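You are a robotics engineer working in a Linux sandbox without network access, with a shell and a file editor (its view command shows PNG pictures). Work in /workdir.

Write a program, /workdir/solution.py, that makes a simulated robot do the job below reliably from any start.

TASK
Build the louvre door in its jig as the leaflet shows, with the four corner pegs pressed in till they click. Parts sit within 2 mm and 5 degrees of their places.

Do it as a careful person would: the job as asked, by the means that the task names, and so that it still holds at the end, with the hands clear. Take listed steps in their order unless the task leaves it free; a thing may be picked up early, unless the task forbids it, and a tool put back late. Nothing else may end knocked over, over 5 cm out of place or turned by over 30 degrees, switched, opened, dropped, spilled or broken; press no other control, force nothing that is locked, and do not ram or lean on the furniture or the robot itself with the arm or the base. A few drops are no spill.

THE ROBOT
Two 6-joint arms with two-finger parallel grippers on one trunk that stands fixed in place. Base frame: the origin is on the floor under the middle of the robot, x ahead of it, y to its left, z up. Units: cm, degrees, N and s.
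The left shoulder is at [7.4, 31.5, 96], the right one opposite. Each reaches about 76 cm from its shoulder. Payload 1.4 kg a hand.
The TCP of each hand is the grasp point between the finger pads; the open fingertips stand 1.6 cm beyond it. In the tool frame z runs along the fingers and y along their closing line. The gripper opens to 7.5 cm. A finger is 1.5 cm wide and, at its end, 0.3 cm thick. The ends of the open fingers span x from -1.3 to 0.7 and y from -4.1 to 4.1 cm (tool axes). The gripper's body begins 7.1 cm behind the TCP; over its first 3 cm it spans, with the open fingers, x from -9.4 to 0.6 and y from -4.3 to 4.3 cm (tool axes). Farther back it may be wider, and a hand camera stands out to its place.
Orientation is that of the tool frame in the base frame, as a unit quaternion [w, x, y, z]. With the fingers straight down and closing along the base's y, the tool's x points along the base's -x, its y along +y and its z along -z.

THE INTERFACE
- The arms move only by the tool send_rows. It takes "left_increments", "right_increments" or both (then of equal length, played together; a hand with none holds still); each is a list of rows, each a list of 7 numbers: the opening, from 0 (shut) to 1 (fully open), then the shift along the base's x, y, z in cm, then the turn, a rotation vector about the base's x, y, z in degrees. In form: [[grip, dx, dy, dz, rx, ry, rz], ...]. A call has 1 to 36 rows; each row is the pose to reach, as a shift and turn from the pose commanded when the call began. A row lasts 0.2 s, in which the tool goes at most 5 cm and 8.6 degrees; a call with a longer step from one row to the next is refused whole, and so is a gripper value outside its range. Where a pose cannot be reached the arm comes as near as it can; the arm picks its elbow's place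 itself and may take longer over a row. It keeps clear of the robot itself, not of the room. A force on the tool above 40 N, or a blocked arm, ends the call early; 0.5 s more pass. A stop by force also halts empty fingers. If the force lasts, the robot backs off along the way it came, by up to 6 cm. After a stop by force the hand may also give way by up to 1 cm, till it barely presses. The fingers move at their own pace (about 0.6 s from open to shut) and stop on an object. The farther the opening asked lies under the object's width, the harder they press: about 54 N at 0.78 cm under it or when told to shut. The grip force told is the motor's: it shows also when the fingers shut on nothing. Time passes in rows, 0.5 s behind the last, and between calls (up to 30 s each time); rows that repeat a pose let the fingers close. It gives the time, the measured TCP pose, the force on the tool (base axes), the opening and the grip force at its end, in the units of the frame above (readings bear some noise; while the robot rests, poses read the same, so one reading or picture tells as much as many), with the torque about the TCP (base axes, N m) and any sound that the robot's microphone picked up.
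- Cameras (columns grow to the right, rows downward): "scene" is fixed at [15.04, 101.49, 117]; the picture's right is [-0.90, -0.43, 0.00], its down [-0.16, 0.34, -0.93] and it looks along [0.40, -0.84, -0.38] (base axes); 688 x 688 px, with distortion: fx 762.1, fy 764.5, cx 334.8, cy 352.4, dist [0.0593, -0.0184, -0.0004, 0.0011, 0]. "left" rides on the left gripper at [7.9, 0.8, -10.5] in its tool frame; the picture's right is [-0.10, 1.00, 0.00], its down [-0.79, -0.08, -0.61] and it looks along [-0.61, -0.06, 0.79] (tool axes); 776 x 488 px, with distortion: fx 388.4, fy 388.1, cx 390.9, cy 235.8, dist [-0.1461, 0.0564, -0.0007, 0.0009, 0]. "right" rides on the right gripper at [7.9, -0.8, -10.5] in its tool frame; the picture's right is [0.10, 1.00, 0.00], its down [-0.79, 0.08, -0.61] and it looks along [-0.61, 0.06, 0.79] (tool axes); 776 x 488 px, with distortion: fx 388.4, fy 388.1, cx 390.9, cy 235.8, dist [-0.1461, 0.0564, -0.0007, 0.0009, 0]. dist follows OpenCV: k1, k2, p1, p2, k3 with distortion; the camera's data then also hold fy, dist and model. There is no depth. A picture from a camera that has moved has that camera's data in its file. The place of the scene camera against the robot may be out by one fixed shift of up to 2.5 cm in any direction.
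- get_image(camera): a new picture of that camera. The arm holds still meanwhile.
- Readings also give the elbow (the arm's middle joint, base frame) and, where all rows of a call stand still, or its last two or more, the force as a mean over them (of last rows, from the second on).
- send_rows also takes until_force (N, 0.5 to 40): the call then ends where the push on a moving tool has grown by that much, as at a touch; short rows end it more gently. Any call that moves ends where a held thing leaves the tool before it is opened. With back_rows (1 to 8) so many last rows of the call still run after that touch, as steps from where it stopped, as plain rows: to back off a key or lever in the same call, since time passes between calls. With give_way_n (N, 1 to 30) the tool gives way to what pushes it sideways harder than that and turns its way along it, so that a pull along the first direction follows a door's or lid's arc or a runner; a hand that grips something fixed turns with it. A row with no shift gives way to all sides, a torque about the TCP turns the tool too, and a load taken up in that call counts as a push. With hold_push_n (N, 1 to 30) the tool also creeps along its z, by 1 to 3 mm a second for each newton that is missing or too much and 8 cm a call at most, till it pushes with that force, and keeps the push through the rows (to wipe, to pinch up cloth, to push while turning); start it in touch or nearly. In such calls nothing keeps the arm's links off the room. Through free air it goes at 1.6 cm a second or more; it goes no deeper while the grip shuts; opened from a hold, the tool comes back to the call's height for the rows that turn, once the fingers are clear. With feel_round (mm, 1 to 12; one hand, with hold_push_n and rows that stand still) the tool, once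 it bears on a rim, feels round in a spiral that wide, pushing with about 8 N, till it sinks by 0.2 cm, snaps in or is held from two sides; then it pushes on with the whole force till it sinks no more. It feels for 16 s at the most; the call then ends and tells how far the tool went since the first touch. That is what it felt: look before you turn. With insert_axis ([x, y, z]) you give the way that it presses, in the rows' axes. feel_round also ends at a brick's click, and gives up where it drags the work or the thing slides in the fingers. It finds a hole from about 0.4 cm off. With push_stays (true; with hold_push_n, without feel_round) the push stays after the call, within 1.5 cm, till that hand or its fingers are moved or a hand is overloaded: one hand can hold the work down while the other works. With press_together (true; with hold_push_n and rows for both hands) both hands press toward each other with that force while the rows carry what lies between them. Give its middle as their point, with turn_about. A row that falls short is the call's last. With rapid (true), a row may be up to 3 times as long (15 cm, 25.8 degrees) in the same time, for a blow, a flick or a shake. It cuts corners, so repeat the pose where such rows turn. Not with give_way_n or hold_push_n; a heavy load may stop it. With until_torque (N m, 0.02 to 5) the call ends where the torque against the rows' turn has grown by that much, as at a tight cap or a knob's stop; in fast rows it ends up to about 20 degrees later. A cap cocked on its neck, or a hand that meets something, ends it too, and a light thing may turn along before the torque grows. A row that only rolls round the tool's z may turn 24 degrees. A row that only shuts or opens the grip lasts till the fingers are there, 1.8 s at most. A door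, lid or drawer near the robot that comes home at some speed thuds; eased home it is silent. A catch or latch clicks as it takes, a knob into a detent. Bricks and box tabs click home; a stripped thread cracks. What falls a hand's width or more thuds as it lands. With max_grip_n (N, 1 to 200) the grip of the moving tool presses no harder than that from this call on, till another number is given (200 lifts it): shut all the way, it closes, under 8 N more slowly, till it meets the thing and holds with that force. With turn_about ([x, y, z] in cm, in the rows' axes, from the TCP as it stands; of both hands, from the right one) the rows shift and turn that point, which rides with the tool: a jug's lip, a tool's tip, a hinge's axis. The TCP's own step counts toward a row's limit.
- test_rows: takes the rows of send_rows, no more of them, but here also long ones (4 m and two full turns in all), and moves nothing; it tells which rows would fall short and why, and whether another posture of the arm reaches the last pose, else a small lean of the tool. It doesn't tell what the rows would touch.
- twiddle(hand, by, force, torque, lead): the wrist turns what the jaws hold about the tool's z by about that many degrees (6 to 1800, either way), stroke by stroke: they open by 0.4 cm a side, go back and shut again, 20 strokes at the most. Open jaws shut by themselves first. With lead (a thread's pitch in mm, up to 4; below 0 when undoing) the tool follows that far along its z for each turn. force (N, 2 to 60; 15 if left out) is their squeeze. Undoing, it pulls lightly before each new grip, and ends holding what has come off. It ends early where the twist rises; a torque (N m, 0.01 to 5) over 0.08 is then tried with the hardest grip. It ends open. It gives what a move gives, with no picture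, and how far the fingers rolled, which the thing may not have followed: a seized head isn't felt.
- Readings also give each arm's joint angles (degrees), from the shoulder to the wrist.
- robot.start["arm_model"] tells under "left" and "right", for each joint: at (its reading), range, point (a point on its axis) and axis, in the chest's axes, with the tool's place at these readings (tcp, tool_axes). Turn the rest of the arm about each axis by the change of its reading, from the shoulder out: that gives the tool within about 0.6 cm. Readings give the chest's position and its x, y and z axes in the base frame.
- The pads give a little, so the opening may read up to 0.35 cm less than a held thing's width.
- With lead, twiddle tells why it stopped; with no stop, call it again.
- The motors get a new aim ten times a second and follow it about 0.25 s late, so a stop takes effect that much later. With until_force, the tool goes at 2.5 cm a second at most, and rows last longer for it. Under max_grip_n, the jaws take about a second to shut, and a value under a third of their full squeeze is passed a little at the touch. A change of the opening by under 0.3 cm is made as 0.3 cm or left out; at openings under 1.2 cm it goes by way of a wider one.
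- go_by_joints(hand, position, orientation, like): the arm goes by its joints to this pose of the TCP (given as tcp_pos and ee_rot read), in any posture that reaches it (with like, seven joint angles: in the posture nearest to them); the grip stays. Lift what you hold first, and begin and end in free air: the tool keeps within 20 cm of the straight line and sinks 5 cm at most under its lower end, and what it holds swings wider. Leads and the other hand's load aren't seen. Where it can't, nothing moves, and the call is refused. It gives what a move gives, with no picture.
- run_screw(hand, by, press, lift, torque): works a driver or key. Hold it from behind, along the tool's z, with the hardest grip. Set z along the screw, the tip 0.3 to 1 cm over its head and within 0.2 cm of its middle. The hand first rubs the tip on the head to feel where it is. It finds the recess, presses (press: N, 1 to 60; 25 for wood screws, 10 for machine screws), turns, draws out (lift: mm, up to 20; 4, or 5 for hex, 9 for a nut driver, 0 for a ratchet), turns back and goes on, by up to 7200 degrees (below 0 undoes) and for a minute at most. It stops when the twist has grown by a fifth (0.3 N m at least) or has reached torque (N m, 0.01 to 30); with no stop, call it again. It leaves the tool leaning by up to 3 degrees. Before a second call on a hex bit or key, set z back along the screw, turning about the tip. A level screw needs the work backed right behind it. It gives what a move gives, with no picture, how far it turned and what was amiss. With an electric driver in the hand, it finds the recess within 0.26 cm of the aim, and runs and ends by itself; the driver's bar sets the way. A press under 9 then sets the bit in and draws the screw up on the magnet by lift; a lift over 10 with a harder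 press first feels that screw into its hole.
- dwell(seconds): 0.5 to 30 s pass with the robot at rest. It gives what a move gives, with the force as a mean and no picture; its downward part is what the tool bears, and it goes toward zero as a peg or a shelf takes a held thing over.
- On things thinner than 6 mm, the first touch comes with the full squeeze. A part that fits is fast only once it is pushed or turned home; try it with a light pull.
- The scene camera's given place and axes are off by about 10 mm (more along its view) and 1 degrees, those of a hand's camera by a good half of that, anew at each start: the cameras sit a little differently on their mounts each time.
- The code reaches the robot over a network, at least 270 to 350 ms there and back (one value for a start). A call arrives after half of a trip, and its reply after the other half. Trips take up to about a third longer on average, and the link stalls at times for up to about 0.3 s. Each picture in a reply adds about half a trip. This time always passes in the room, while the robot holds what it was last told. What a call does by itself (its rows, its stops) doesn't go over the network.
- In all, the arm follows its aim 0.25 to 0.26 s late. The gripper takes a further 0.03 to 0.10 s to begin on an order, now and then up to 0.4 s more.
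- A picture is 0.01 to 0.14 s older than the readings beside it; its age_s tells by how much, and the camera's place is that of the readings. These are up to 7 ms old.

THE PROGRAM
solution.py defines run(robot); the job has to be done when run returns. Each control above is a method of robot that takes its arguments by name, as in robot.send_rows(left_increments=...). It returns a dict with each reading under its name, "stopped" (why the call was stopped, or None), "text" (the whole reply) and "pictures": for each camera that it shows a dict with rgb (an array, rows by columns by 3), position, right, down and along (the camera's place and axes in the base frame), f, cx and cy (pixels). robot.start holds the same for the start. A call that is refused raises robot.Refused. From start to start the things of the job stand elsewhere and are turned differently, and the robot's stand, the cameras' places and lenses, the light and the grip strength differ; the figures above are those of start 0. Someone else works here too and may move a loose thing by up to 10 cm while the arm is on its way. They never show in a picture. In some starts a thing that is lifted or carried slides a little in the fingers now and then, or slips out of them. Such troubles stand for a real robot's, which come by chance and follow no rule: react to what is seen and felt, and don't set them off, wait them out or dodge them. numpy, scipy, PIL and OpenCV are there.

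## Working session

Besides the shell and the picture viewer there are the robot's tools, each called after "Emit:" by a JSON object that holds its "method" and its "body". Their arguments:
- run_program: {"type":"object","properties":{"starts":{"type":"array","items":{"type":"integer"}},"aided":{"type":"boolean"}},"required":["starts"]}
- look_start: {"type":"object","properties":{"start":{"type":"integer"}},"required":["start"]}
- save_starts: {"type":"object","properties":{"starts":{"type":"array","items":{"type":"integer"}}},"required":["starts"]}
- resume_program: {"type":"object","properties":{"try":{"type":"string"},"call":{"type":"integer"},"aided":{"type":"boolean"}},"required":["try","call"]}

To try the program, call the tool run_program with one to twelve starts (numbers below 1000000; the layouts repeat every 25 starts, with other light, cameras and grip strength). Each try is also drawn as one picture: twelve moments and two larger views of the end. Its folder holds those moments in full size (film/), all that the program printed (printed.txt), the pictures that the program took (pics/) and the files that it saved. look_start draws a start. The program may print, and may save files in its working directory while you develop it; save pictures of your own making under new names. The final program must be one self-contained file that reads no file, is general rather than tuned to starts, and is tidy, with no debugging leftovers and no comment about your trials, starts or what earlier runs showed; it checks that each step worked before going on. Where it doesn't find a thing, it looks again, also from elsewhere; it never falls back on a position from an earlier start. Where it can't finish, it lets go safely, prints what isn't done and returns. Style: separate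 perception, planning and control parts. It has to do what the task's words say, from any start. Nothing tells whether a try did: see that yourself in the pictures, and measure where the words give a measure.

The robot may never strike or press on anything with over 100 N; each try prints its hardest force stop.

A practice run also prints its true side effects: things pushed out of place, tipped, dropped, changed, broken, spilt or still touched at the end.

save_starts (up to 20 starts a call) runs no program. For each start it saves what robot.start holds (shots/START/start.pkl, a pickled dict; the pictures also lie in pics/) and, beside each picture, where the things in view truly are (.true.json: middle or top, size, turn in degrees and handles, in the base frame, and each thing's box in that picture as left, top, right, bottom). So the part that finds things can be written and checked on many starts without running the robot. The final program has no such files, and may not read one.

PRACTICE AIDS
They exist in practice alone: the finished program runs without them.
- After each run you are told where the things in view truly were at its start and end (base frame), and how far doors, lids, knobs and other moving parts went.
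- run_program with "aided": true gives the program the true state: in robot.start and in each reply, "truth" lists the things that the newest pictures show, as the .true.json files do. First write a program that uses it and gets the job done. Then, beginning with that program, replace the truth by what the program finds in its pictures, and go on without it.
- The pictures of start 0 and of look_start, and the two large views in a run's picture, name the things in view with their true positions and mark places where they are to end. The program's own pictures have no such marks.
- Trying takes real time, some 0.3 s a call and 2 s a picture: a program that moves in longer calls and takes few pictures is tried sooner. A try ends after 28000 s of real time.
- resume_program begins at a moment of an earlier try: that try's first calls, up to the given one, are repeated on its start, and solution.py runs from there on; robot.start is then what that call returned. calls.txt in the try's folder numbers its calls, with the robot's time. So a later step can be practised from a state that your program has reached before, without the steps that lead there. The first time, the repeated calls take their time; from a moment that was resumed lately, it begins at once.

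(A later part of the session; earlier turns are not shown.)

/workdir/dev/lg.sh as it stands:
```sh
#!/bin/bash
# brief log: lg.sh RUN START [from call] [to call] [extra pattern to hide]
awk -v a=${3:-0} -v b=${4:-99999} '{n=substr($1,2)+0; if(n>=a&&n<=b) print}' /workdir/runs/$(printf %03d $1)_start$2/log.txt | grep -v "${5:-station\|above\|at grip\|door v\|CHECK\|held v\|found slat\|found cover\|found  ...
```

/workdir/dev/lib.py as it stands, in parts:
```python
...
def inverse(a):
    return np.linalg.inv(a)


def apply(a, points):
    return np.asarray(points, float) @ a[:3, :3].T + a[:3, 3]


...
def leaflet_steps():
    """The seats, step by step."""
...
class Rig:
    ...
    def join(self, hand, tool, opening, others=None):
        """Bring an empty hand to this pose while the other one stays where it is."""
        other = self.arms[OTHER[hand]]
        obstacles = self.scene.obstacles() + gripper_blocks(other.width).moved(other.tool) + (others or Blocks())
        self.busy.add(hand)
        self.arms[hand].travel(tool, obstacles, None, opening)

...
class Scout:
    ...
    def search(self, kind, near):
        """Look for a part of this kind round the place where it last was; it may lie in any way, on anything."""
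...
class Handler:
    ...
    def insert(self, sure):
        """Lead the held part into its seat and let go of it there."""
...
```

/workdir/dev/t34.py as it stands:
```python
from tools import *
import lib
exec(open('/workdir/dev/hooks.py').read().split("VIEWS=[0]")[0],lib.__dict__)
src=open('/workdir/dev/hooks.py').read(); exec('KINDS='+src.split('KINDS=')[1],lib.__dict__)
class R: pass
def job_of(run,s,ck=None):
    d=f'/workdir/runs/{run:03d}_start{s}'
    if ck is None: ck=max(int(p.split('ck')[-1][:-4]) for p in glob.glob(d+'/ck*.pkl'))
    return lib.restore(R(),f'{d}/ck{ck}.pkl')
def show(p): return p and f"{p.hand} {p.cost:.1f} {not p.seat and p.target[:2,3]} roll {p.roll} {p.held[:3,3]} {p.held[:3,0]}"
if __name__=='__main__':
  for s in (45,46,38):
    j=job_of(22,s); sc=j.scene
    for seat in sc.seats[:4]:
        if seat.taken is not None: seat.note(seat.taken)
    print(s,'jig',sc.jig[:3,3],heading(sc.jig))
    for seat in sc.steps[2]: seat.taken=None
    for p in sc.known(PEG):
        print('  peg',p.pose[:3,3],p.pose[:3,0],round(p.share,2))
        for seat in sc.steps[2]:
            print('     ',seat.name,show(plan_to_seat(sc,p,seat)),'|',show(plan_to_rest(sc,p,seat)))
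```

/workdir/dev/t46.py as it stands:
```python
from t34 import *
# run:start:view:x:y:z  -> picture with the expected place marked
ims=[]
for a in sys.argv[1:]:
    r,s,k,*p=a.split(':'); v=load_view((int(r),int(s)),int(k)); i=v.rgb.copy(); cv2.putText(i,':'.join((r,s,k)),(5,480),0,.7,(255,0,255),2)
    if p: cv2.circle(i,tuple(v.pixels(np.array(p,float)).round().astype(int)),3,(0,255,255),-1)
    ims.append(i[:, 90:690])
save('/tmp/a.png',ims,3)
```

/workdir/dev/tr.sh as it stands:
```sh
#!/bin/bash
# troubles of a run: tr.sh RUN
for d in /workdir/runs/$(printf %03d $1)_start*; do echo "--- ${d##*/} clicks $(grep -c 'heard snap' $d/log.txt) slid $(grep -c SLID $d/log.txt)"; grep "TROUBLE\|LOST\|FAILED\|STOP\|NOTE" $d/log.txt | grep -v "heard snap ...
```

Emit:
{"method": "run_program", "body": {"starts": [150,175,163,143,201], "aided": true}}

```text
start 150: the program ran to its end; ended at 2602 s after 1409 calls; force stops 0; side effects: none; picture: runs/051_start150/film.png
truly, at the start (base frame, cm): louvre jig middle [48.6, 13.2, 75.8], turned 93.0 degrees; left slotted stile middle [52.5, -5.5, 76.3], turned -90.0 degrees; lapped rail middle [52.5, -18.5, 76.3], turned 0.0 degrees; cover strip middle [50.2, 60.4, 76.0], turned -88.0 degrees; right slotted stile middle [52.5, -11.9, 76.3], turned -90.0 degrees; lapped rail middle [52.5, -24.9, 76.3], turned 0.0 degrees; cover strip middle [50.4, 54.6, 76.0], turned -88.0 degrees; louvre slat middle [36.8, 42.2, 76.4], turned -88.0 degrees; louvre slat middle [39.9, 42.3, 76.4], turned -88.0 degrees; louvre slat middle [43.0, 42.5, 76.4], turned -88.0 degrees; louvre slat middle [46.1, 42.6, 76.4], turned -88.0 degrees; louvre slat middle [49.2, 42.7, 76.4], turned -88.0 degrees; louvre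 slat middle [52.3, 42.8, 76.4], turned -88.0 degrees; louvre slat middle [55.4, 42.9, 76.4], turned -88.0 degrees; louvre slat middle [58.5, 43.0, 76.4], turned -88.0 degrees; louvre slat middle [61.6, 43.1, 76.4], turned -88.0 degrees
truly, at the end (base frame, cm): louvre jig middle [43.5, 12.4, 75.7], turned -94.0 degrees; left slotted stile middle [44.4, 23.7, 78.9], turned -96.0 degrees; lapped rail middle [56.3, 12.8, 78.6], turned -95.0 degrees; cover strip middle [49.8, 60.2, 76.0], turned -89.0 degrees; right slotted stile middle [42.9, 4.4, 78.2], turned -96.0 degrees; lapped rail middle [31.0, 15.3, 78.5], turned 85.0 degrees; cover strip middle [50.5, 54.9, 76.0], turned -90.0 degrees; louvre slat middle [34.7, 15.0, 78.6], turned 86.0 degrees; louvre slat middle [52.6, 13.2, 78.7], turned 86.0 degrees; louvre slat middle [50.6, 13.4, 78.7], turned 86.0 degrees; louvre slat middle [48.6, 13.6, 78.7], turned 86.0 degrees; louvre slat middle [46.6, 13.8, 78.7], turned 86.0 degrees; louvre slat middle [44.6, 14.0, 78.7], turned 86.0 degrees; louvre slat middle [42.6, 14.2, 78.7], turned -94.0 degrees; louvre slat middle [40.6, 14.4, 78.7], turned -94.0 degrees; louvre slat middle [38.7, 14.6, 78.6], turned -94.0 degrees
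FAILED the left cover strip does not go in

start 175: the program ran to its end; ended at 2133 s after 1132 calls; force stops 0; side effects: none; picture: runs/051_start175/film.png
truly, at the start (base frame, cm): louvre jig middle [48.6, 13.2, 75.8], turned 93.0 degrees; left slotted stile middle [52.5, -5.5, 76.3], turned -90.0 degrees; lapped rail middle [52.5, -18.5, 76.3], turned 0.0 degrees; cover strip middle [50.2, 60.4, 76.0], turned -88.0 degrees; right slotted stile middle [52.5, -11.9, 76.3], turned -90.0 degrees; lapped rail middle [52.5, -24.9, 76.3], turned 0.0 degrees; cover strip middle [50.4, 54.6, 76.0], turned -88.0 degrees; louvre slat middle [36.8, 42.2, 76.4], turned -88.0 degrees; louvre slat middle [39.9, 42.3, 76.4], turned -88.0 degrees; louvre slat middle [43.0, 42.5, 76.4], turned -88.0 degrees; louvre slat middle [46.1, 42.6, 76.4], turned -88.0 degrees; louvre slat middle [49.2, 42.7, 76.4], turned -88.0 degrees; louvre slat middle [52.3, 42.8, 76.4], turned -88.0 degrees; louvre slat middle [55.4, 42.9, 76.4], turned -88.0 degrees; louvre slat middle [58.5, 43.0, 76.4], turned -88.0 degrees; louvre slat middle [61.6, 43.1, 76.4], turned -88.0 degrees
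truly, at the end (base frame, cm): louvre jig middle [43.3, 12.5, 75.7], turned -95.0 degrees; left slotted stile middle [44.2, 22.2, 77.9], turned -95.0 degrees; lapped rail middle [30.7, 13.7, 77.8], turned 85.0 degrees; cover strip middle [44.2, 22.2, 79.4], turned -95.0 degrees; right slotted stile middle [42.4, 2.9, 77.9], turned -95.0 degrees; lapped rail middle [56.0, 11.4, 78.0], turned -95.0 degrees; cover strip middle [42.4, 2.9, 79.3], turned -95.0 degrees; louvre slat middle [34.3, 13.4, 78.0], turned 85.0 degrees; louvre slat middle [52.3, 11.7, 78.1], turned 85.0 degrees; louvre slat middle [50.3, 11.9, 78.1], turned 85.0 degrees; louvre slat middle [48.3, 12.2, 78.1], turned 85.0 degrees; louvre slat middle [46.3, 12.3, 78.1], turned 85.0 degrees; louvre slat middle [44.3, 12.4, 78.1], turned 85.0 degrees; louvre slat middle [42.3, 12.7, 78.1], turned -95.0 degrees; louvre slat middle [40.3, 12.9, 78.0], turned -95.0 degrees; louvre slat middle [38.3, 13.1, 78.0], turned -95.0 degrees

start 163: the program ran to its end; ended at 1941 s after 1037 calls; force stops 0; side effects: none; picture: runs/051_start163/film.png
truly, at the start (base frame, cm): louvre jig middle [52.5, 4.0, 75.8], turned -90.0 degrees; left slotted stile middle [52.5, -15.5, 76.3], turned -90.0 degrees; lapped rail middle [52.5, -28.5, 76.3], turned 0.0 degrees; cover strip middle [53.3, 49.9, 76.0], turned -89.0 degrees; right slotted stile middle [52.5, -21.9, 76.3], turned -90.0 degrees; lapped rail middle [52.5, -34.9, 76.3], turned 0.0 degrees; cover strip middle [53.4, 44.1, 76.0], turned -89.0 degrees; louvre slat middle [39.6, 32.0, 76.4], turned -89.0 degrees; louvre slat middle [42.7, 32.0, 76.4], turned -89.0 degrees; louvre slat middle [45.8, 32.1, 76.4], turned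 -89.0 degrees; louvre slat middle [48.9, 32.1, 76.4], turned -89.0 degrees; louvre slat middle [52.0, 32.2, 76.4], turned -89.0 degrees; louvre slat middle [55.1, 32.2, 76.4], turned -89.0 degrees; louvre slat middle [58.2, 32.3, 76.4], turned -89.0 degrees; louvre slat middle [61.3, 32.3, 76.4], turned -89.0 degrees; louvre slat middle [64.4, 32.4, 76.4], turned -89.0 degrees
truly, at the end (base frame, cm): louvre jig middle [43.6, 3.3, 75.7], turned -93.0 degrees; left slotted stile middle [44.1, 13.0, 77.9], turned -93.0 degrees; lapped rail middle [56.3, 2.7, 78.0], turned 87.0 degrees; cover strip middle [43.1, -6.4, 79.3], turned -93.0 degrees; right slotted stile middle [43.1, -6.4, 77.9], turned -93.0 degrees; lapped rail middle [30.9, 3.9, 77.8], turned 87.0 degrees; cover strip middle [44.0, 13.0, 79.4], turned -93.0 degrees; louvre slat middle [34.6, 3.7, 78.0], turned 87.0 degrees; louvre slat middle [52.5, 2.8, 78.1], turned 87.0 degrees; louvre slat middle [50.6, 2.9, 78.1], turned 87.0 degrees; louvre slat middle [48.6, 3.0, 78.1], turned 87.0 degrees; louvre slat middle [46.6, 3.1, 78.1], turned 87.0 degrees; louvre slat middle [44.6, 3.2, 78.1], turned 87.0 degrees; louvre slat middle [42.6, 3.3, 78.1], turned -93.0 degrees; louvre slat middle [40.6, 3.4, 78.0], turned -93.0 degrees; louvre slat middle [38.6, 3.5, 78.0], turned 87.0 degrees

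start 143: the program ran to its end; ended at 1561 s after 860 calls; force stops 0; side effects: none; picture: runs/051_start143/film.png
truly, at the start (base frame, cm): louvre jig middle [52.5, -1.0, 75.8], turned -90.0 degrees; left slotted stile middle [52.5, -21.5, 76.3], turned -89.0 degrees; lapped rail middle [52.8, -34.5, 76.3], turned 1.0 degrees; cover strip middle [52.5, 42.8, 76.0], turned -95.0 degrees; right slotted stile middle [52.6, -27.9, 76.3], turned -89.0 degrees; lapped rail middle [52.9, -40.9, 76.3], turned 1.0 degrees; cover strip middle [52.0, 37.0, 76.0], turned -95.0 degrees; louvre slat middle [37.0, 26.4, 76.4], turned -95.0 degrees; louvre slat middle [40.1, 26.1, 76.4], turned -95.0 degrees; louvre slat middle [43.2, 25.8, 76.4], turned -95.0 degrees; louvre slat middle [46.3, 25.6, 76.4], turned -95.0 degrees; louvre slat middle [49.4, 25.3, 76.4], turned -95.0 degrees; louvre slat middle [52.5, 25.0, 76.4], turned -95.0 degrees; louvre slat middle [55.5, 24.8, 76.4], turned -95.0 degrees; louvre slat middle [58.6, 24.5, 76.4], turned -95.0 degrees; louvre slat middle [61.7, 24.2, 76.4], turned -95.0 degrees
truly, at the end (base frame, cm): louvre jig middle [43.2, -2.5, 75.7], turned -96.0 degrees; left slotted stile middle [44.2, 7.1, 77.9], turned -96.0 degrees; lapped rail middle [55.9, -3.7, 78.0], turned 84.0 degrees; cover strip middle [42.3, -12.1, 79.3], turned -96.0 degrees; right slotted stile middle [42.3, -12.2, 77.9], turned -96.0 degrees; lapped rail middle [30.6, -1.3, 77.8], turned 84.0 degrees; cover strip middle [44.1, 7.2, 79.4], turned -96.0 degrees; louvre slat middle [34.3, -1.6, 78.0], turned -96.0 degrees; louvre slat middle [52.2, -3.4, 78.1], turned -96.0 degrees; louvre slat middle [50.2, -3.2, 78.1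], turned -96.0 degrees; louvre slat middle [48.2, -3.0, 78.1], turned -96.0 degrees; louvre slat middle [46.2, -2.8, 78.1], turned -96.0 degrees; louvre slat middle [44.2, -2.6, 78.1], turned -96.0 degrees; louvre slat middle [42.2, -2.4, 78.1], turned -96.0 degrees; louvre slat middle [40.2, -2.3, 78.0], turned -96.0 degrees; louvre slat middle [38.2, -2.0, 78.0], turned 84.0 degrees

start 201: the program ran to its end; ended at 1514 s after 822 calls; force stops 0; side effects: none; picture: runs/051_start201/film.png
truly, at the start (base frame, cm): louvre jig middle [42.5, 14.0, 75.8], turned -90.0 degrees; left slotted stile middle [41.6, -4.7, 76.3], turned -87.0 degrees; lapped rail middle [39.5, -17.2, 76.3], turned -175.0 degrees; cover strip middle [48.2, 61.1, 75.7], turned 99.0 degrees; right slotted stile middle [41.9, -11.1, 76.3], turned -87.0 degrees; lapped rail middle [42.7, -24.0, 76.3], turned 3.0 degrees; cover strip middle [41.0, 53.3, 76.0], turned -92.0 degrees; louvre slat middle [26.7, 41.9, 76.4], turned -92.0 degrees; louvre slat middle [29.8, 41.8, 76.4], turned -92.0 degrees; louvre slat middle [32.9, 41.7, 76.4], turned -92.0 degrees; louvre slat middle [36.0, 41.6, 76.4], turned -92.0 degrees; louvre slat middle [39.1, 41.5, 76.4], turned -92.0 degrees; louvre slat middle [42.1, 41.4, 76.4], turned -92.0 degrees; louvre slat middle [45.2, 41.2, 76.4], turned -92.0 degrees; louvre slat middle [48.3, 41.1, 76.4], turned -92.0 degrees; louvre slat middle [51.4, 41.0, 76.4], turned -92.0 degrees
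truly, at the end (base frame, cm): louvre jig middle [41.2, 14.0, 75.8], turned -92.0 degrees; left slotted stile middle [41.5, 23.7, 78.0], turned -92.0 degrees; lapped rail middle [53.9, 13.5, 78.0], turned 88.0 degrees; cover strip middle [40.8, 4.3, 79.4], turned -92.0 degrees; right slotted stile middle [40.8, 4.3, 78.0], turned -92.0 degrees; lapped rail middle [28.5, 14.5, 78.0], turned 88.0 degrees; cover strip middle [41.5, 23.7, 79.4], turned -92.0 degrees; louvre slat middle [32.2, 14.3, 78.2], turned 88.0 degrees; louvre slat middle [50.2, 13.6, 78.2], turned 88.0 degrees; louvre slat middle [48.2, 13.8, 78.2], turned 88.0 degrees; louvre slat middle [46.2, 13.7, 78.2], turned 88.0 degrees; louvre slat middle [44.2, 13.8, 78.2], turned 88.0 degrees; louvre slat middle [42.2, 13.9, 78.2], turned 88.0 degrees; louvre slat middle [40.2, 14.0, 78.2], turned 88.0 degrees; louvre slat middle [38.2, 14.1, 78.2], turned 88.0 degrees; louvre slat middle [36.2, 14.2, 78.2], turned 88.0 degrees
```

```bash
cd /workdir; dev/tr.sh 51 | cut -c1-200 | head -80
```

```text
--- 051_start143 clicks 4 slid 2
[90] TROUBLE the jig had to be found anew
[803] TROUBLE the left cover strip does not go in
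--- 051_start150 clicks 4 slid 2
[72] NOTE 72 left hand out of reach, approached as far as the arm can row 2 (row 2: the arm would meet the rob
[336] TROUBLE there is no rail in reach
[700] LOST a peg was lost [36.94 10.43 77.33]
[723] TROUBLE the jig had to be found anew
[782] TROUBLE the jig had to be found anew
[827] TROUBLE the jig had to be found anew
[1064] TROUBLE the slat 8 does not go in
[1179] TROUBLE the left cover strip does not go in
[1225] TROUBLE the left cover strip does not go in
[1270] TROUBLE the left cover strip does not go in
[1316] TROUBLE the left cover strip does not go in
[1361] TROUBLE the left cover strip does not go in
[1408] TROUBLE the left cover strip does not go in
[1408] FAILED the left cover strip does not go in
--- 051_start163 clicks 4 slid 4
[770] LOST a slat was lost [66.34 31.35 76.41]
[888] TROUBLE the left cover strip does not go in
[960] TROUBLE the right cover strip does not go in
[1007] TROUBLE the right cover strip does not go in
--- 051_start175 clicks 4 slid 0
[69] NOTE 69 left hand out of reach, approached as far as the arm can row 2 (row 2: the arm would meet the rob
[72] NOTE 72 left hand out of reach, approached as far as the arm can row 5 (row 5: the arm would meet the rob
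[335] LOST a rail was lost [ 53.32 -17.7 76.23]
[656] LOST a peg was lost [36.94 10.5 77.36]
[998] LOST a cover strip was lost [47.24 54.89 76.5 ]
[1058] TROUBLE the left cover strip does not go in
[1066] STOP 1066 stopped in row 4 (left hand): the held thing left the tool; the commanded pose is now the mea
[1066] LOST a cover strip was lost [48.83 59.28 80.64]
--- 051_start201 clicks 4 slid 1
```

```bash
cd /workdir; dev/lg.sh 51 150 560 900 "station\|either\|in seat\|haul" | cut -c1-190 | head -150
```

```text
[560] press 13.1 [-0.59 0.36 -1.12] [0.7, 0.2, 13.0]
[561] press 16.1 [-0.57 0.45 -1.19] [-1.0, 0.2, 14.5]
[562] NOTE 562 heard snap
[562] press 19.0 [-0.67 0.43 -1.69] [2.3, -1.1, 16.3]
[565] door v134 n=93 s=0.93 [ 0.02 0.01 -0.01 0.18 -0.1 0.09]
[565] RESULT far right peg v134 (25, 0.71, ([ 1.71, 0.02, -0.02, 0. , 0.2 , -0.48]), (-0.32))
[565] CHECKPOINT
[565] jig [39.19 13.88] -4.7 miss 4.9
[567] door v135 n=211 s=0.93 [ 0.07 0.11 -0.07 0.4 0.1 -0.17]
[592] find jig [(458, 0.86, [43.1, 13.5]), (147, 0.26, [45.9, -9.8]), (66, 0.36, [15.7, 10.8]), (457, 0.86, [43.1, 13.5])]
[592] jig [43.05 13.47] -4.4 miss 1.0
[594] door v137 n=223 s=0.94 [ 0.08 -0.01 -0.08 0.38 -0.06 -0.21]
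[617] find jig [(454, 0.85, [43.1, 13.4]), (143, 0.25, [45.9, -13.2]), (69, 0.38, [14.5, 9.4]), (457, 0.86, [43.1, 13.4])]
[617] == near left peg right cost 12.0 to rest [ 59.68 -34.96 74.78] roll 0 held [-0.09 0. 1.41] [ 0.91 -0. -0.42]
[620] part v139 37 0.65 [ 0.08 -0.14 0.08 -0.04 0.11 -0.72]
[623] at grip [ 0.01 -0.01 0.12 0.29 -0.02 0.12]
[629] held v141 n=23 s=0.85 [ 0.06 0. -0.06 0. 0.16 -0. ] 
[629] door v141 n=390 s=0.93 [ 0.14 0.03 -0.06 0.07 0.1 -0.36]
[636] laid v142 (53, 0.93, ([-0.21, 0.4 , 0.17, -0. , 0.37, 0.13]))
[636] found peg [37.12 9.94 77.36] yaw 176 tilt 0 share 0.88
[636] == near left peg left cost 3.5 to seat [37.12 9.94 77.36] roll 0 held [-0.34 0. 1.9 ] [ 0.71 -0. -0.71]
[639] part v143 34 1.0 [ 0.16 0.03 -0.03 0. 0.09 0.04]
[643] at grip [-0.47 -0.4 0.4 0.69 -1.64 -1.02]
[650] held v145 n=10 s=0.67 [-0.11 -0.01 0.2 -0. -0.18 0.01] 
[650] door v145 n=267 s=0.86 [-0.11 -0.04 0.09 0.07 -0.11 -0.27]
[653] above [ -1.26 0.43 0.09 -0.04 15.41 -27.92]
[659] strained v146 n=137 s=0.83 [-0.14 -0.06 -0.06 -0.57 0.1 0.11]
[659] DEPTH near left peg -0.2 -0.1
[663] door v147 n=226 s=0.88 [ 0.03 0.15 -0.02 -0.09 0.07 0.05]
[663] RESULT near left peg v147 (21, 0.68, ([ 0.57, -0.06, 0.01, 0. , 0.63, 0.11]), (-0.29))
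[665] door v148 n=440 s=0.80 [-0.01 -0. -0.05 -0.07 0.09 0.07]
[667] press 3.3 [-0.4 0.07 -0.13] [0.2, 0.0, 0.7]
[668] press 1.6 [-0.42 0.06 -0.24] [-1.4, -0.7, 7.5]
[669] press 4.2 [-0.43 0.06 -0.26] [-1.0, -1.1, 8.9]
[670] press 7.4 [-0.47 0.14 -0.58] [-0.6, 0.9, 6.9]
[671] press 8.9 [-0.47 0.06 -0.71] [-1.0, 0.4, 12.5]
[672] press 11.4 [-0.46 0.14 -0.78] [-1.0, -0.7, 13.2]
[673] NOTE 673 heard snap
[673] press 14.3 [-0.48 0.11 -1.14] [-0.2, 0.1, 15.3]
[676] door v149 n=436 s=0.78 [-0.11 0.02 -0.05 -0.02 0.22 0.03]
[676] RESULT near left peg v149 (24, 0.73, ([ 1.79, -0.07, -0.03, 0. , 0.35, 0.27]), (-0.32))
[676] CHECKPOINT
[676] == near right peg right cost 15.9 to rest [ 66.04 -35.11 74.62] roll 0 held [ 0.35 -0. 1.23] [ 0. 1. -0.]
[679] part v150 27 0.71 [ 0.34 -0.04 0.15 -0.01 -0.17 0.13]
[685] at grip [ 0.09 -0.01 -0.04 -0.02 -0.15 -0.02]
[691] held v152 n=19 s=0.95 [-0. -0.01 -0.02 -0. 0.12 0.05] 
[691] door v152 n=247 s=0.74 [ 0.07 0.16 -0.07 -0.08 -0.04 0.5 ]
[700] laid v153 None
[700] LOST a peg was lost [36.94 10.43 77.33]
[711] close peg [36.87 10.5 77.28] 0.94 117 -> [36.75 10.58 77.61] [ 1. -0.1 0. ] 0.89 62 [157, 158]
[711] found peg [36.75 10.58 77.61] yaw -5 tilt 0 share 0.89
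[711] == near right peg left cost 1.5 to seat [36.75 10.58 77.61] roll 0 held [-0.34 -0. 1.89] [-0.71 0. 0.71]
[713] part v159 28 1.0 [-0.15 -0.08 -0.23 0. 0.1 -0.15]
[715] at grip [-0.21 -0.21 0.21 0.33 -1.15 -0.54]
[721] held v161 n=17 s=0.94 [-0. -0. -0.03 -0. 0.03 0.05] 
[721] door v161 n=328 s=0.69 [-0.24 0.19 -0.01 -0.07 -0.23 0.24]
[723] find jig [(420, 0.82, [43.2, 13.5]), (124, 0.28, [61.4, 39.5]), (151, 0.27, [45.8, -9.9]), (421, 0.82, [43.2, 13.5])]
[723] TROUBLE the jig had to be found anew
[727] held v164 n=15 s=0.83 [-0. -0. -0.01 -0. -0.08 0.01] 
[727] door v164 n=334 s=0.70 [-0.24 0.28 -0.02 -0.15 -0.27 0.27]
[728] above [ -1.29 -0.49 -0.19 0.08 -15.87 27.95]
[734] strained v165 n=143 s=0.90 [ 0.01 0.07 0. 0.06 0.14 -0.16]
[734] DEPTH near right peg -0.19 -0.24
[738] door v166 n=177 s=0.86 [-0.02 -0.08 0.06 0.19 -0.13 0.06]
[738] RESULT near right peg v166 (25, 0.81, ([ 0.16, -0.05, -0. , -0.09, 0.2 , 0.24]), (-0.16))
[740] door v167 n=280 s=0.76 [-0.06 0.13 -0.02 0.2 -0.11 -0.28]
[742] press 3.3 [-0.21 0.15 -0.38] [-2.0, 3.3, 0.9]
[743] press 0.1 [-0.11 0.07 -0.63] [-0.9, 0.5, 2.6]
[744] press 1.9 [-0.17 0.07 -0.86] [0.3, -0.1, 5.1]
[745] press 3.8 [-0.19 0.33 -1.02] [1.7, -1.4, 6.4]
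[746] press 6.2 [-0.27 0.28 -1.06] [-0.7, 1.0, 7.0]
[747] press 9.2 [-0.25 0.32 -1.16] [-0.2, 0.6, 10.0]
[748] press 12.0 [-0.21 0.43 -1.23] [0.0, -1.8, 11.4]
[749] press 14.8 [-0.17 0.45 -1.39] [0.1, -1.3, 13.1]
[750] NOTE 750 heard snap
[750] press 17.2 [-0.27 0.34 -1.63] [1.8, 0.4, 14.0]
[753] door v168 n=283 s=0.77 [-0.1 -0.01 -0.02 0.15 -0.07 0.01]
[753] RESULT near right peg v168 (25, 0.71, ([ 1.68, -0.01, -0.01, -0.09, 0.11, -0.19]), (-0.32))
[753] CHECKPOINT
[753] == slat 10 left cost 0.3 to seat [36.3 43.47 76.44] roll 0 held [-3.04 0. 1.9 ] [-1. 0. -0.09]
[756] part v169 71 0.72 [-0.28 0.17 -0.06 -0.18 0.01 0.26]
[758] at grip [ 0.03 -0.02 0.1 -0.14 -0.07 0.25]
[765] held v171 n=45 s=0.74 [ 0.09 -0.02 0.02 0.1 0. 0.11] 
[765] door v171 n=243 s=0.90 [-0.15 0.02 -0.05 0.08 -0.23 -0.07]
[767] above [ 0. 0.27 4.42 0.07 7.09 -0.52]
[774] strained v172 n=265 s=0.81 [ 0.05 0.24 -0.09 0.16 0.11 -0.28]
[774] DEPTH slat 10 -0.19 -0.22
[780] door v174 n=212 s=0.36 [-0.13 0.41 -0.38 -0.56 -0.04 0.73]
[782] find jig [(433, 0.69, [41.7, 14.1]), (188, 0.26, [40.6, -7.2]), (88, 0.45, [16.4, 9.8]), (441, 0.72, [41.7, 14.1])]
[782] TROUBLE the jig had to be found anew
[782] jig [41.72 14.11] -0.5 miss 2.2
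[784] door v176 n=204 s=0.76 [ 0.08 0.03 0.77 -0.82 -0.04 -0.21]
[808] find jig [(459, 0.76, [43.1, 14.3]), (211, 0.29, [40.6, -9.6]), (76, 0.37, [17.8, 12.2]), (458, 0.76, [43.1, 14.3])]
[810] door v178 n=414 s=0.75 [-0.05 0.14 0.69 0.17 -1.01 -0.18]
[810] RESULT slat 10 v178 (64, 0.84, ([-0.02, 0. , -0.01, -0.02, -0.19, 0.23]), (0.01))
[810] CHECKPOINT
[810] == slat 1 left cost 0.4 to seat [39.41 43.63 76.48] roll 0 held [-3. -0. 1.5] [-1. -0. -0.09]
[813] part v179 84 0.72 [-0.29 0.11 0.07 -0.02 0.01 0.33]
[818] at grip [-0.07 -0.05 -0.09 -0.13 0.07 0.04]
[825] held v181 n=47 s=0.77 [ 0.02 -0.01 0. -0.06 0.1 0.06] 
[825] door v181 n=100 s=0.60 [-0.14 -0.42 0.27 -0.27 -0.06 0.08]
[827] find jig [(425, 0.77, [43.1, 14.2]), (202, 0.28, [40.5, -9.7]), (93, 0.49, [17.8, 14.5]), (423, 0.77, [43.1, 14.2])]
[827] TROUBLE the jig had to be found anew
[831] held v184 n=48 s=0.79 [ 0. -0. 0. -0.03 -0.01 -0.02] 
[831] door v184 n=91 s=0.51 [-0.12 -0.31 0.03 -0.05 -0.22 0.04]
[836] above [-0.34 0.35 4.49 0.14 7.66 -0.79]
[843] strained v185 n=69 s=0.81 [ 0.17 0.47 0.44 1.51 -0.24 -0.82]
[843] DEPTH slat 1 0.28 -0.01
[849] door v187 n=400 s=0.82 [ 0.33 -0.35 0.46 -0.16 -0.79 -0.78]
[849] RESULT slat 1 v187 (64, 0.91, ([ 0.05, 0.02, 0.01, -0.37, 0.12, -0.16]), (0.03))
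[849] CHECKPOINT
[849] == slat 2 left cost 0.4 to seat [42.48 43.74 76.52] roll 0 held [-3. 0. 1.5] [-1. -0. -0.09]
[852] part v188 87 0.87 [-0.28 -0.01 -0.07 -0.4 0.17 0.32]
[858] at grip [ 0.03 0.19 0.15 -0.52 -0.07 0.18]
[865] held v190 n=52 s=0.85 [-0.04 -0.01 0. 0.22 -0.19 0.09] 
[865] door v190 n=199 s=0.72 [-0.08 -0.32 0.42 -0.3 -0.55 -1.03]
[870] above [ 0.06 0.33 4.48 -0.02 6.8 -0.5 ]
[877] strained v191 n=134 s=0.84 [ 0.24 0.34 0.15 1.79 -1.29 -0.49]
[877] DEPTH slat 2 -0.13 0.13
[883] door v193 n=467 s=0.84 [ 0.13 -0.22 0.32 -0.14 -0.72 -0.51]
[883] RESULT slat 2 v193 (99, 0.92, ([ 0. , -0. , 0.03, -1.3 , 0.18, -0.22]), (0.07))
[883] CHECKPOINT
[883] == slat 3 left cost 0.4 to seat [45.57 43.84 76.58] roll 0 held [-3. 0. 1.5] [-1. 0. -0.09]
[886] part v194 104 0.78 [-0.24 -0.12 -0.01 -0.18 0.24 0.19]
[891] at grip [ 0.14 -0.03 0.11 -0.1 0.02 0.18]
[898] held v196 n=38 s=0.63 [-0.1 0.01 -0.02 -0.17 0.08 0.06] 
[898] door v196 n=278 s=0.73 [-0.06 -0.28 0.34 0.02 -0.5 -1.22]
[900] above [-0.07 0.27 4.41 0.04 6.91 -0.51]
```

```bash
cd /workdir; dev/lg.sh 51 150 765 785 "either\|haul" | cut -c1-190; cd dev; python3 t46.py 51:150:171 51:150:172 51:150:173 51:150:174 51:150:175 51:150:177
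```

```text
[765] held v171 n=45 s=0.74 [ 0.09 -0.02 0.02 0.1 0. 0.11] 
[765] door v171 n=243 s=0.90 [-0.15 0.02 -0.05 0.08 -0.23 -0.07]
[767] above [ 0. 0.27 4.42 0.07 7.09 -0.52]
[768] station [-0.11 0.13 2.92 -0.2 7.06 -0.45]
[769] station [ 0.07 0.1 2.39 -0.14 8.57 -0.51]
[770] station [ 0.06 0.07 2.28 0.44 8.99 -0.32]
[771] station [-0. 0.08 1.52 -0.19 3.37 -0.16]
[772] station [ 0.02 0.08 0.72 -0.27 1.12 -0.07]
[773] station [-0.01 0.05 -0.33 -0.22 0.41 0.04]
[774] strained v172 n=265 s=0.81 [ 0.05 0.24 -0.09 0.16 0.11 -0.28]
[774] DEPTH slat 10 -0.19 -0.22
[780] door v174 n=212 s=0.36 [-0.13 0.41 -0.38 -0.56 -0.04 0.73]
[782] find jig [(433, 0.69, [41.7, 14.1]), (188, 0.26, [40.6, -7.2]), (88, 0.45, [16.4, 9.8]), (441, 0.72, [41.7, 14.1])]
[782] TROUBLE the jig had to be found anew
[782] jig [41.72 14.11] -0.5 miss 2.2
[784] door v176 n=204 s=0.76 [ 0.08 0.03 0.77 -0.82 -0.04 -0.21]
```

View /tmp/a.png

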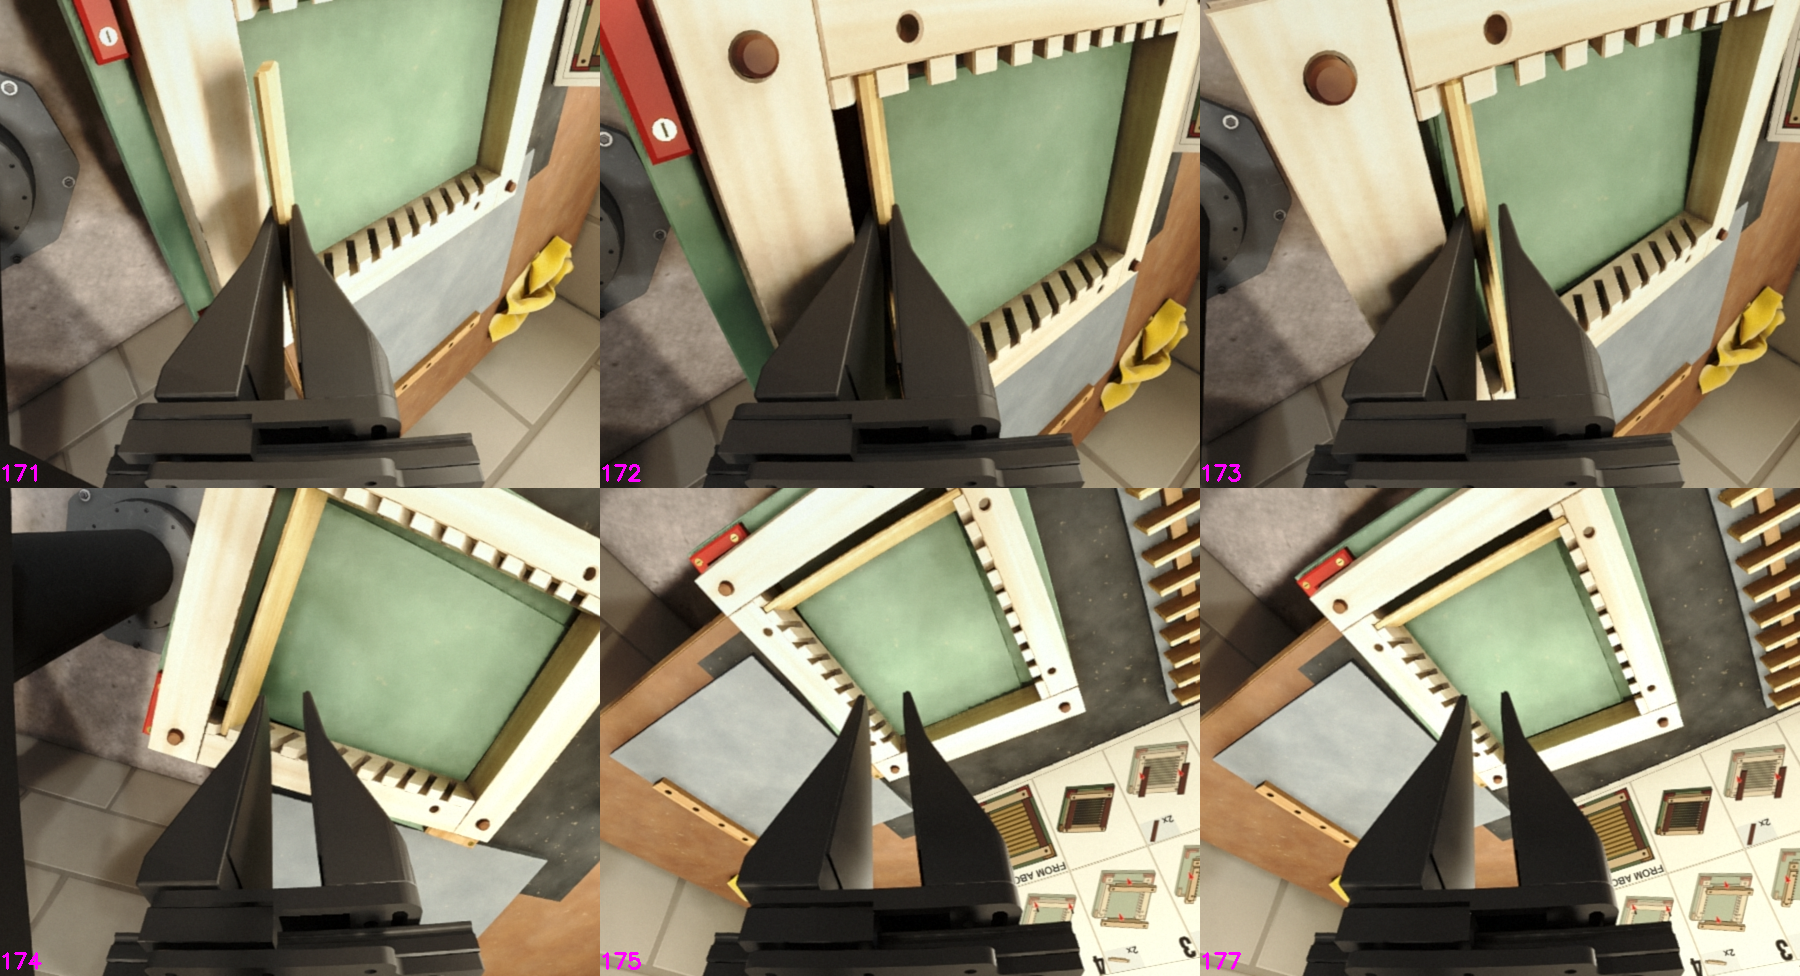

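```bash
cd /workdir; grep -n "SLANT\b.*=\|PANEL.*=" src/*.py | head; python3 - <<'E'
import numpy as np,sys
sys.path.insert(0,'dev')
from lib import *
seat=leaflet_steps()[3][0]
P=seat.nominal
edge=np.array([[-10.9,0,2.8],[-10.9,0,2.7],[-10.9,0,2.5]])
print(apply(inverse(P),edge))
E
grep -h -A1 "DEPTH slat 10" runs/04[5-9]*/log.txt runs/05*/log.txt | grep -v "^--" | paste - - | awk '{print $5,$6,$9,$10,$11}' | sort -n | tr '\n' ';'; echo; grep -h "== slat 10" runs/04[5-9]*/log.txt runs/05*/log.txt | sed 's/.*held//' | sort | uniq -c | sort -rn | head -20
```

```text
src/b_shapes.py:8:PANEL, DOOR_TOP, SLANT = 0.25, 2.8, 35.0
src/e_parts.py:217:    slats = [Seat(f"slat {k + 1}", SLAT, shift(9 - 2 * k, 0, 1.65) @ turn(y=-SLANT) @ turn(z=90), LEAD_IN["slat"], stiles)
src/f_planning.py:293:        return [shift(x, y, PANEL + PegShape.RADIUS) @ turn(z=yaw)
[[-5.49116918e-17  8.96775982e-01  2.03182008e+00]
 [-5.84238346e-17  9.54133626e-01  1.94990488e+00]
 [-6.54481200e-17  1.06884891e+00  1.78607447e+00]]
-0.23 -0.17 v122 n=408 s=0.88;-0.22 -0.23 v146 n=483 s=0.91;-0.21 -0.18 v128 n=493 s=0.91;-0.21 -0.23 v158 n=477 s=0.91;-0.19 -0.22 v174 n=212 s=0.36;-0.19 -0.23 v161 n=546 s=0.94;-0.18 -0.1 v125 n=458 s=0.91;-0.18 -0.12 v156 n=450 s=0.91;-0.15 -0.11 v141 n=434 s=0.88;-0.14 -0.14 v132 n=421 s=0.92;-0.12 -0.01 v125 n=476 s=0.93;-0.11 0.01 v156 n=434 s=0.90;-0.1 -0.07 v135 n=446 s=0.83;-0.1 -0.1 v128 n=509 s=0.92;-0.09 -0.09 v162 n=449 s=0.86;-0.08 -0.09 v128 n=448 s=0.86;-0.04 -0.01 v126 n=455 s=0.87;-0.02 -0.04 v122 n=495 s=0.91;-0.0 0.03 v120 n=406 s=0.86;0.01 0.06 v138 n=451 s=0.87;0.01 0.06 v140 n=500 s=0.88;0.05 0.07 v132 n=463 s=0.87;0.05 0.13 v153 n=443 s=0.79;
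      7  [-3.04  0.    1.9 ] [-1.   -0.   -0.09]
      7  [-3.04  0.    1.9 ] [-1.    0.   -0.09]
      5  [-3.04 -0.    1.9 ] [-1.   -0.   -0.09]
      2  [-3.04  0.    1.9 ] [ 1.   -0.    0.09]
      1  [-3.04 -0.    1.9 ] [-1.    0.   -0.09]
      1  [-3.04 -0.    1.9 ] [ 1.   -0.    0.09]
```

```bash
cd /workdir; dev/lg.sh 51 163 850 1040 "either\|haul\|in seat" | cut -c1-170 | head -130
```

```text
[853] held v194 n=24 s=0.92 [-0.4 0.06 0.3 3.51 0.51 0.09] SLID
[853] door v194 n=661 s=0.75 [-0.08 -0.04 -0.08 -0.19 0.14 -0.23]
[858] above [ -0.24 0.01 1.56 -17.86 0.28 -0.11]
[859] station [ 0.01 -0.04 1.05 -18.09 -0.07 -0.12]
[860] station [ 0.1 0.34 1.11 -19.06 -0.01 -0.15]
[861] station [ 0.02 0.01 0.86 -10.56 0.23 -0.33]
[862] station [ 0.02 -0.22 0.85 -0.97 -0.12 -0.47]
[863] station [ 0.04 -0.25 0.8 -0.97 -0.12 -0.47]
[864] strained v195 n=600 s=0.76 [ 0.02 0. -0.28 0.02 -0.33 -0.23]
[864] DEPTH left cover strip 0.83 1.04
[869] held v197 n=26 s=0.93 [ 0.02 -0.01 0.04 0.09 0.01 -0.07] 
[869] door v197 n=634 s=0.73 [-0.1 0.13 -0.09 0.07 0.21 -0.1 ]
[870] above [ -0.05 0.04 1.84 -17.87 0.12 -0.4 ]
[871] station [ -0.06 -0.06 1.06 -18. 0.12 -0.41]
[872] station [ 0.05 0.27 1.1 -19.56 0.06 0.01]
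[873] station [ -0.02 -0.07 0.92 -11.26 -0.18 -0.52]
[874] station [ 0.06 -0.27 0.89 -1.43 -0.3 -0.43]
[875] station [ 0.03 -0.31 0.82 -1.43 -0.29 -0.43]
[876] strained v198 n=595 s=0.78 [ 0.03 0.08 -0.28 0.14 -0.37 -0.23]
[876] DEPTH left cover strip 0.9 1.1
[881] held v200 n=30 s=0.94 [-0.05 -0.09 -0.39 0.4 3.01 -0.69] SLID
[888] laid v201 (56, 1.0, ([ 0.35, -0.12, -0. , 0.13, -0.31, 0.6 ]))
[888] found cover strip [52.8 43.5 76.56] yaw 0 tilt 0 share 0.98
[888] TROUBLE the left cover strip does not go in
[888] == left cover strip left cost 2.1 to seat [52.8 43.5 76.56] roll 0 held [-4.51 0. 1.72] [-1. 0. 0.09]
[890] part v202 47 0.84 [-0.07 0.07 0.02 0.23 0.08 -0.03]
[894] at grip [ 0.03 -0.08 0.08 -0.27 0.32 -0.05]
[900] held v204 n=20 s=0.87 [-0.28 0.03 0.02 -0. 0.01 0.05] 
[900] door v204 n=679 s=0.77 [-0.02 -0.03 -0.08 -0.11 0.16 -0.17]
[903] above [ -0.05 0.08 1.81 -17.95 0.24 -0.03]
[904] station [ -0.01 0.01 0.8 -17.93 -0.09 -0.15]
[905] station [ 0.13 0.67 0.8 -18.34 -0.02 0.07]
[906] station [ 0.26 0.2 0.57 -9.93 -0.7 -0.41]
[907] station [ 0.25 0.07 0.29 -0.62 -0.76 -0.17]
[908] station [ 0.27 0.06 0.21 -0.51 -0.65 -0.05]
[909] strained v205 n=570 s=0.75 [ 0.06 -0.06 -0.21 0.15 -0.54 0.05]
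[909] DEPTH left cover strip 0.34 0.4
[915] door v207 n=788 s=0.73 [-0. -0.19 0.07 0.2 -0.03 0.03]
[915] RESULT left cover strip v207 (62, 0.91, ([-0.02, 0. , 0.03, 0.14, 0.03, 0.02]), (0.04))
[915] CHECKPOINT
[915] == right cover strip left cost 2.4 to seat [52.88 49.82 76.61] roll 0 held [-4.51 -0. 1.72] [-1. -0. 0.09]
[917] part v208 50 0.91 [-0.25 -0.46 -0.03 -0.17 0.06 -0.27]
[920] at grip [ 0.03 -0.01 -0.08 0.08 0.17 0.11]
[926] swivelled [(27, 0.39), (17, 0.38), (29, 0.41), (11, 0.39), (7, 0.2), (11, 0.38)]
[926] held v210 n=15 s=0.38 [ 0. -0.06 0.03 -0.04 0.2 -0.24] SLID
[926] door v210 n=493 s=0.75 [-0.08 -0.08 -0.09 -0.01 0.14 0.14]
[929] above [ -0.05 0.1 1.85 -17.9 -0.02 -0.25]
[930] station [ 0.02 0.09 0.84 -18.01 -0.14 -0.26]
[931] station [ 0.13 0.45 0.86 -18.96 -0.05 0.06]
[932] station [ 0.02 0.4 0.78 -9.67 -0.17 -0.54]
[933] station [ 0.09 0.14 0.63 -0.36 0.24 -0.42]
[934] station [ 0.12 0.11 0.59 -0.48 0.24 -0.43]
[935] strained v211 n=510 s=0.77 [-0.1 -0.17 -0.21 0.19 -0.28 -0.03]
[935] DEPTH right cover strip 0.62 0.79
[940] held v213 n=17 s=0.46 [ 0.01 -0.01 0.06 0. -0.13 -0.43] 
[940] door v213 n=541 s=0.79 [-0.06 -0.08 -0.09 -0.04 0.09 0.1 ]
[942] above [ 0.04 0.1 1.85 -17.88 -0.02 -0.08]
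[943] station [ 0.14 0.05 0.82 -18.12 -0.14 0.02]
[944] station [ 0.11 0.37 0.88 -18.85 0.06 0.24]
[945] station [ 0.08 0.37 0.75 -9.79 -0.15 -0.04]
[946] station [ 0.16 0.14 0.73 -0.57 -0.04 -0.17]
[947] station [ 0.14 0.09 0.68 -0.57 -0.04 -0.17]
[948] strained v214 n=506 s=0.76 [-0.1 -0.16 -0.2 0.1 -0.27 -0.08]
[948] DEPTH right cover strip 0.7 0.81
[953] held v216 n=16 s=0.42 [ 0.01 0.01 0.03 -0.01 0.09 0.05] 
[960] laid v217 (57, 1.0, ([ 0.23, -0.05, 0.12, 0.29, -0.09, -0.45]))
[960] found cover strip [52.83 49.28 76.58] yaw -0 tilt 1 share 0.98
[960] TROUBLE the right cover strip does not go in
[960] == right cover strip left cost 2.3 to seat [52.83 49.28 76.58] roll 0 held [-4.51 0. 1.72] [-1. 0. 0.09]
[962] part v218 56 1.0 [ 0.04 0.03 0.1 0.25 -0.02 -0.02]
[965] at grip [-0.12 -0.08 -0.07 0.03 -0.43 0.11]
[971] held v220 n=16 s=0.47 [-0. -0.06 0.18 -0.3 0.41 -0.66] SLID
[971] door v220 n=479 s=0.74 [-0.02 -0.07 -0.11 0.01 0.08 0.07]
[973] above [ -0. -0.02 1.87 -17.98 -0.07 -0.08]
[974] station [ 0.15 -0.01 0.92 -18.1 -0.07 0.03]
[975] station [ 0.23 0.24 1. -19.28 -0.11 0.1 ]
[976] station [ 0.42 0.21 0.64 -9.96 -0.86 0.13]
[977] station [ 0.4 0.02 0.55 -0.28 -1.08 -0.02]
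[978] station [ 0.41 -0.07 0.47 -0.39 -1.08 0.09]
[979] strained v221 n=460 s=0.72 [-0.13 -0.17 -0.11 -0.08 -0.1 -0.2 ]
[979] DEPTH right cover strip 0.69 0.66
[984] held v223 n=13 s=0.41 [-0. -0. 0. 0. -0.02 0. ] 
[984] door v223 n=509 s=0.76 [-0.06 -0.06 -0.07 -0.09 0.05 -0.09]
[986] above [ 0.06 0.12 1.83 -17.78 -0.08 0.08]
[987] station [ 0.02 0.01 0.9 -18.24 0.03 -0.17]
[988] station [ 0.14 0.23 0.97 -19.53 -0.13 0.01]
[989] station [ 0.11 0.13 0.89 -10.6 0.03 -0.3 ]
[990] station [ 0.07 -0.07 0.87 -0.91 -0.28 -0.22]
[991] station [ 0.11 -0.13 0.78 -0.91 -0.28 -0.22]
[992] strained v224 n=512 s=0.78 [-0.11 -0.17 -0.15 0.21 -0.22 -0.09]
[992] DEPTH right cover strip 0.86 0.95
[997] held v226 n=16 s=0.94 [-0. 0. -0. -0. 0.12 0.1 ] 
[1007] laid v227 (55, 0.98, ([-0.21, 0. , 0.03, 0.25, 0.03, 0.99]))
[1007] found cover strip [52.69 49.29 76.69] yaw 1 tilt 1 share 0.97
[1007] TROUBLE the right cover strip does not go in
[1007] == right cover strip left cost 2.3 to seat [52.69 49.29 76.69] roll 0 held [-4.51 -0. 1.72] [-1. -0. 0.09]
[1009] part v228 54 0.96 [-0.09 -0.05 0.01 0.19 -0.04 -0.09]
[1012] at grip [-0.1 0.06 -0.09 -0.28 -0.04 -0.03]
[1018] held v230 n=13 s=0.76 [-0.24 0.04 0.02 -0. -0.05 0.49] 
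[1018] door v230 n=477 s=0.73 [-0.05 -0.01 -0.08 0.01 0.02 0.07]
[1021] above [ -0. 0.06 1.77 -18.18 0.12 -0.04]
[1022] station [ -0.05 -0.07 0.65 -18.38 0.01 -0.28]
[1023] station [ 0.21 0.45 0.67 -18.88 -0.12 0.04]
[1024] station [ 0.14 0.15 0.5 -9.93 -0.29 -0.32]
[1025] station [ 0.15 0.01 0.08 -0.61 -0.27 -0.31]
[1026] station [ 0.17 -0.09 0.01 -0.72 -0.27 -0.43]
[1027] strained v231 n=483 s=0.77 [-0.1 -0.16 -0.13 0.06 -0.27 -0.16]
[1027] DEPTH right cover strip 0.1 0.11
[1034] door v233 n=696 s=0.66 [-0.03 0.05 -0.11 -0.07 0.01 -0.03]
[1034] RESULT right cover strip v233 (50, 0.74, ([-0.04, 0.04, 0.04, 0.02, 0.03, 0.04]), (0.05))
[1036] door v234 n=762 s=0.63 [-0.09 -0. 0.09 0.17 0.15 -0.02]
[1036] review left cover strip v234 (40, 0.68, (0.05))
[1036] review right cover strip v234 (46, 0.87, (-0.0))
[1036] CHECKPOINT
```

```bash
cd /workdir; cat > dev/sp.py <<'E'
import re,glob,sys
for run in sys.argv[1:]:
  for f in sorted(glob.glob(f'/workdir/runs/{run}_start*/log.txt')):
    L=open(f).read().split('\n'); out=[]
    for i,l in enumerate(L):
        m=re.search(r'DEPTH (\w+) cover strip (\S+) (\S+)',l)
        if m:
            held=[x for x in L[max(0,i-16):i] if ' held v' in x]
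            h=re.search(r's=(\S+)',held[-1]).group(1) if held else '?'
            ok=float(m.group(3) if m.group(3)!='False' else m.group(2))<0.62
            out.append(f"{m.group(1)[0]}{'+' if ok else '-'}{m.group(3)}({h}{'S' if held and 'SLID' in held[-1] else ''})")
        if 'cover strip does not sit' in l: out.append('NOTSIT')
    if out: print(f[14:26],' '.join(out))
E
python3 dev/sp.py 044 045 046 047 048 049 050 051
```

```text
045_start166 l+0.27(0.88) r+0.05(0.90)
045_start168 l+0.15(0.78) r+0.25(0.80S)
047_start177 l+0.0(0.91S) r+0.54(0.83)
047_start183 l+0.3(0.89) r+0.36(0.82)
047_start192 l+0.36(0.91S) r+0.09(0.95)
047_start199 l+0.38(0.93) r-0.81(0.80) r-0.74(0.78S) r+0.47(0.69)
047_start207 l+0.21(0.93) r+0.07(0.94)
048_start194 l-0.84(0.79) l+-0.05(0.80) r+0.41(0.85)
048_start195 l+0.31(0.84) r+0.16(0.80)
048_start196 l+0.02(0.93S) r+0.3(0.81)
048_start198 l+0.17(0.80) r+0.5(0.94S)
049_start217 l+0.2(0.82) r+0.58(0.82S) NOTSIT r+0.27(0.78S)
049_start222 l+0.12(0.94S) r+0.43(0.89)
049_start224 l+0.47(0.86S) NOTSIT l+0.33(0.88) r-0.94(0.71) r+0.11(0.79)
049_start231 l+0.14(0.91) r+0.24(0.82)
049_start233 l-0.99(0.78) l+0.34(0.69) r+0.18(0.88S)
050_start100 l+0.5(0.76) r+0.14(0.79) NOTSIT l+0.38(0.83)
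051_start143 l-0.75(0.87S) l-0.85(0.85) l+0.12(0.67) r+0.46(0.94S)
051_start150 l-1.65(0.90) l-1.56(0.88) l-1.75(0.79) l-1.72(0.93) l-1.9(0.78) l-1.75(0.83) l-1.71(0.86) l-1.49(0.93) l-1.54(0.83S) l-1.6(0.87) l-1.55(0.82S) l-1.54(0.87)
051_start163 l-1.04(0.92S) l-1.1(0.93) l+0.4(0.87) r-0.79(0.38S) r-0.81(0.46) r-0.66(0.47S) r-0.95(0.41) r+0.11(0.76)
051_start175 l-1.3(0.77) l-1.4(0.84) l+0.25(0.86) r+0.14(0.85)
051_start201 l+0.32(0.89) r+0.4(0.75)
```

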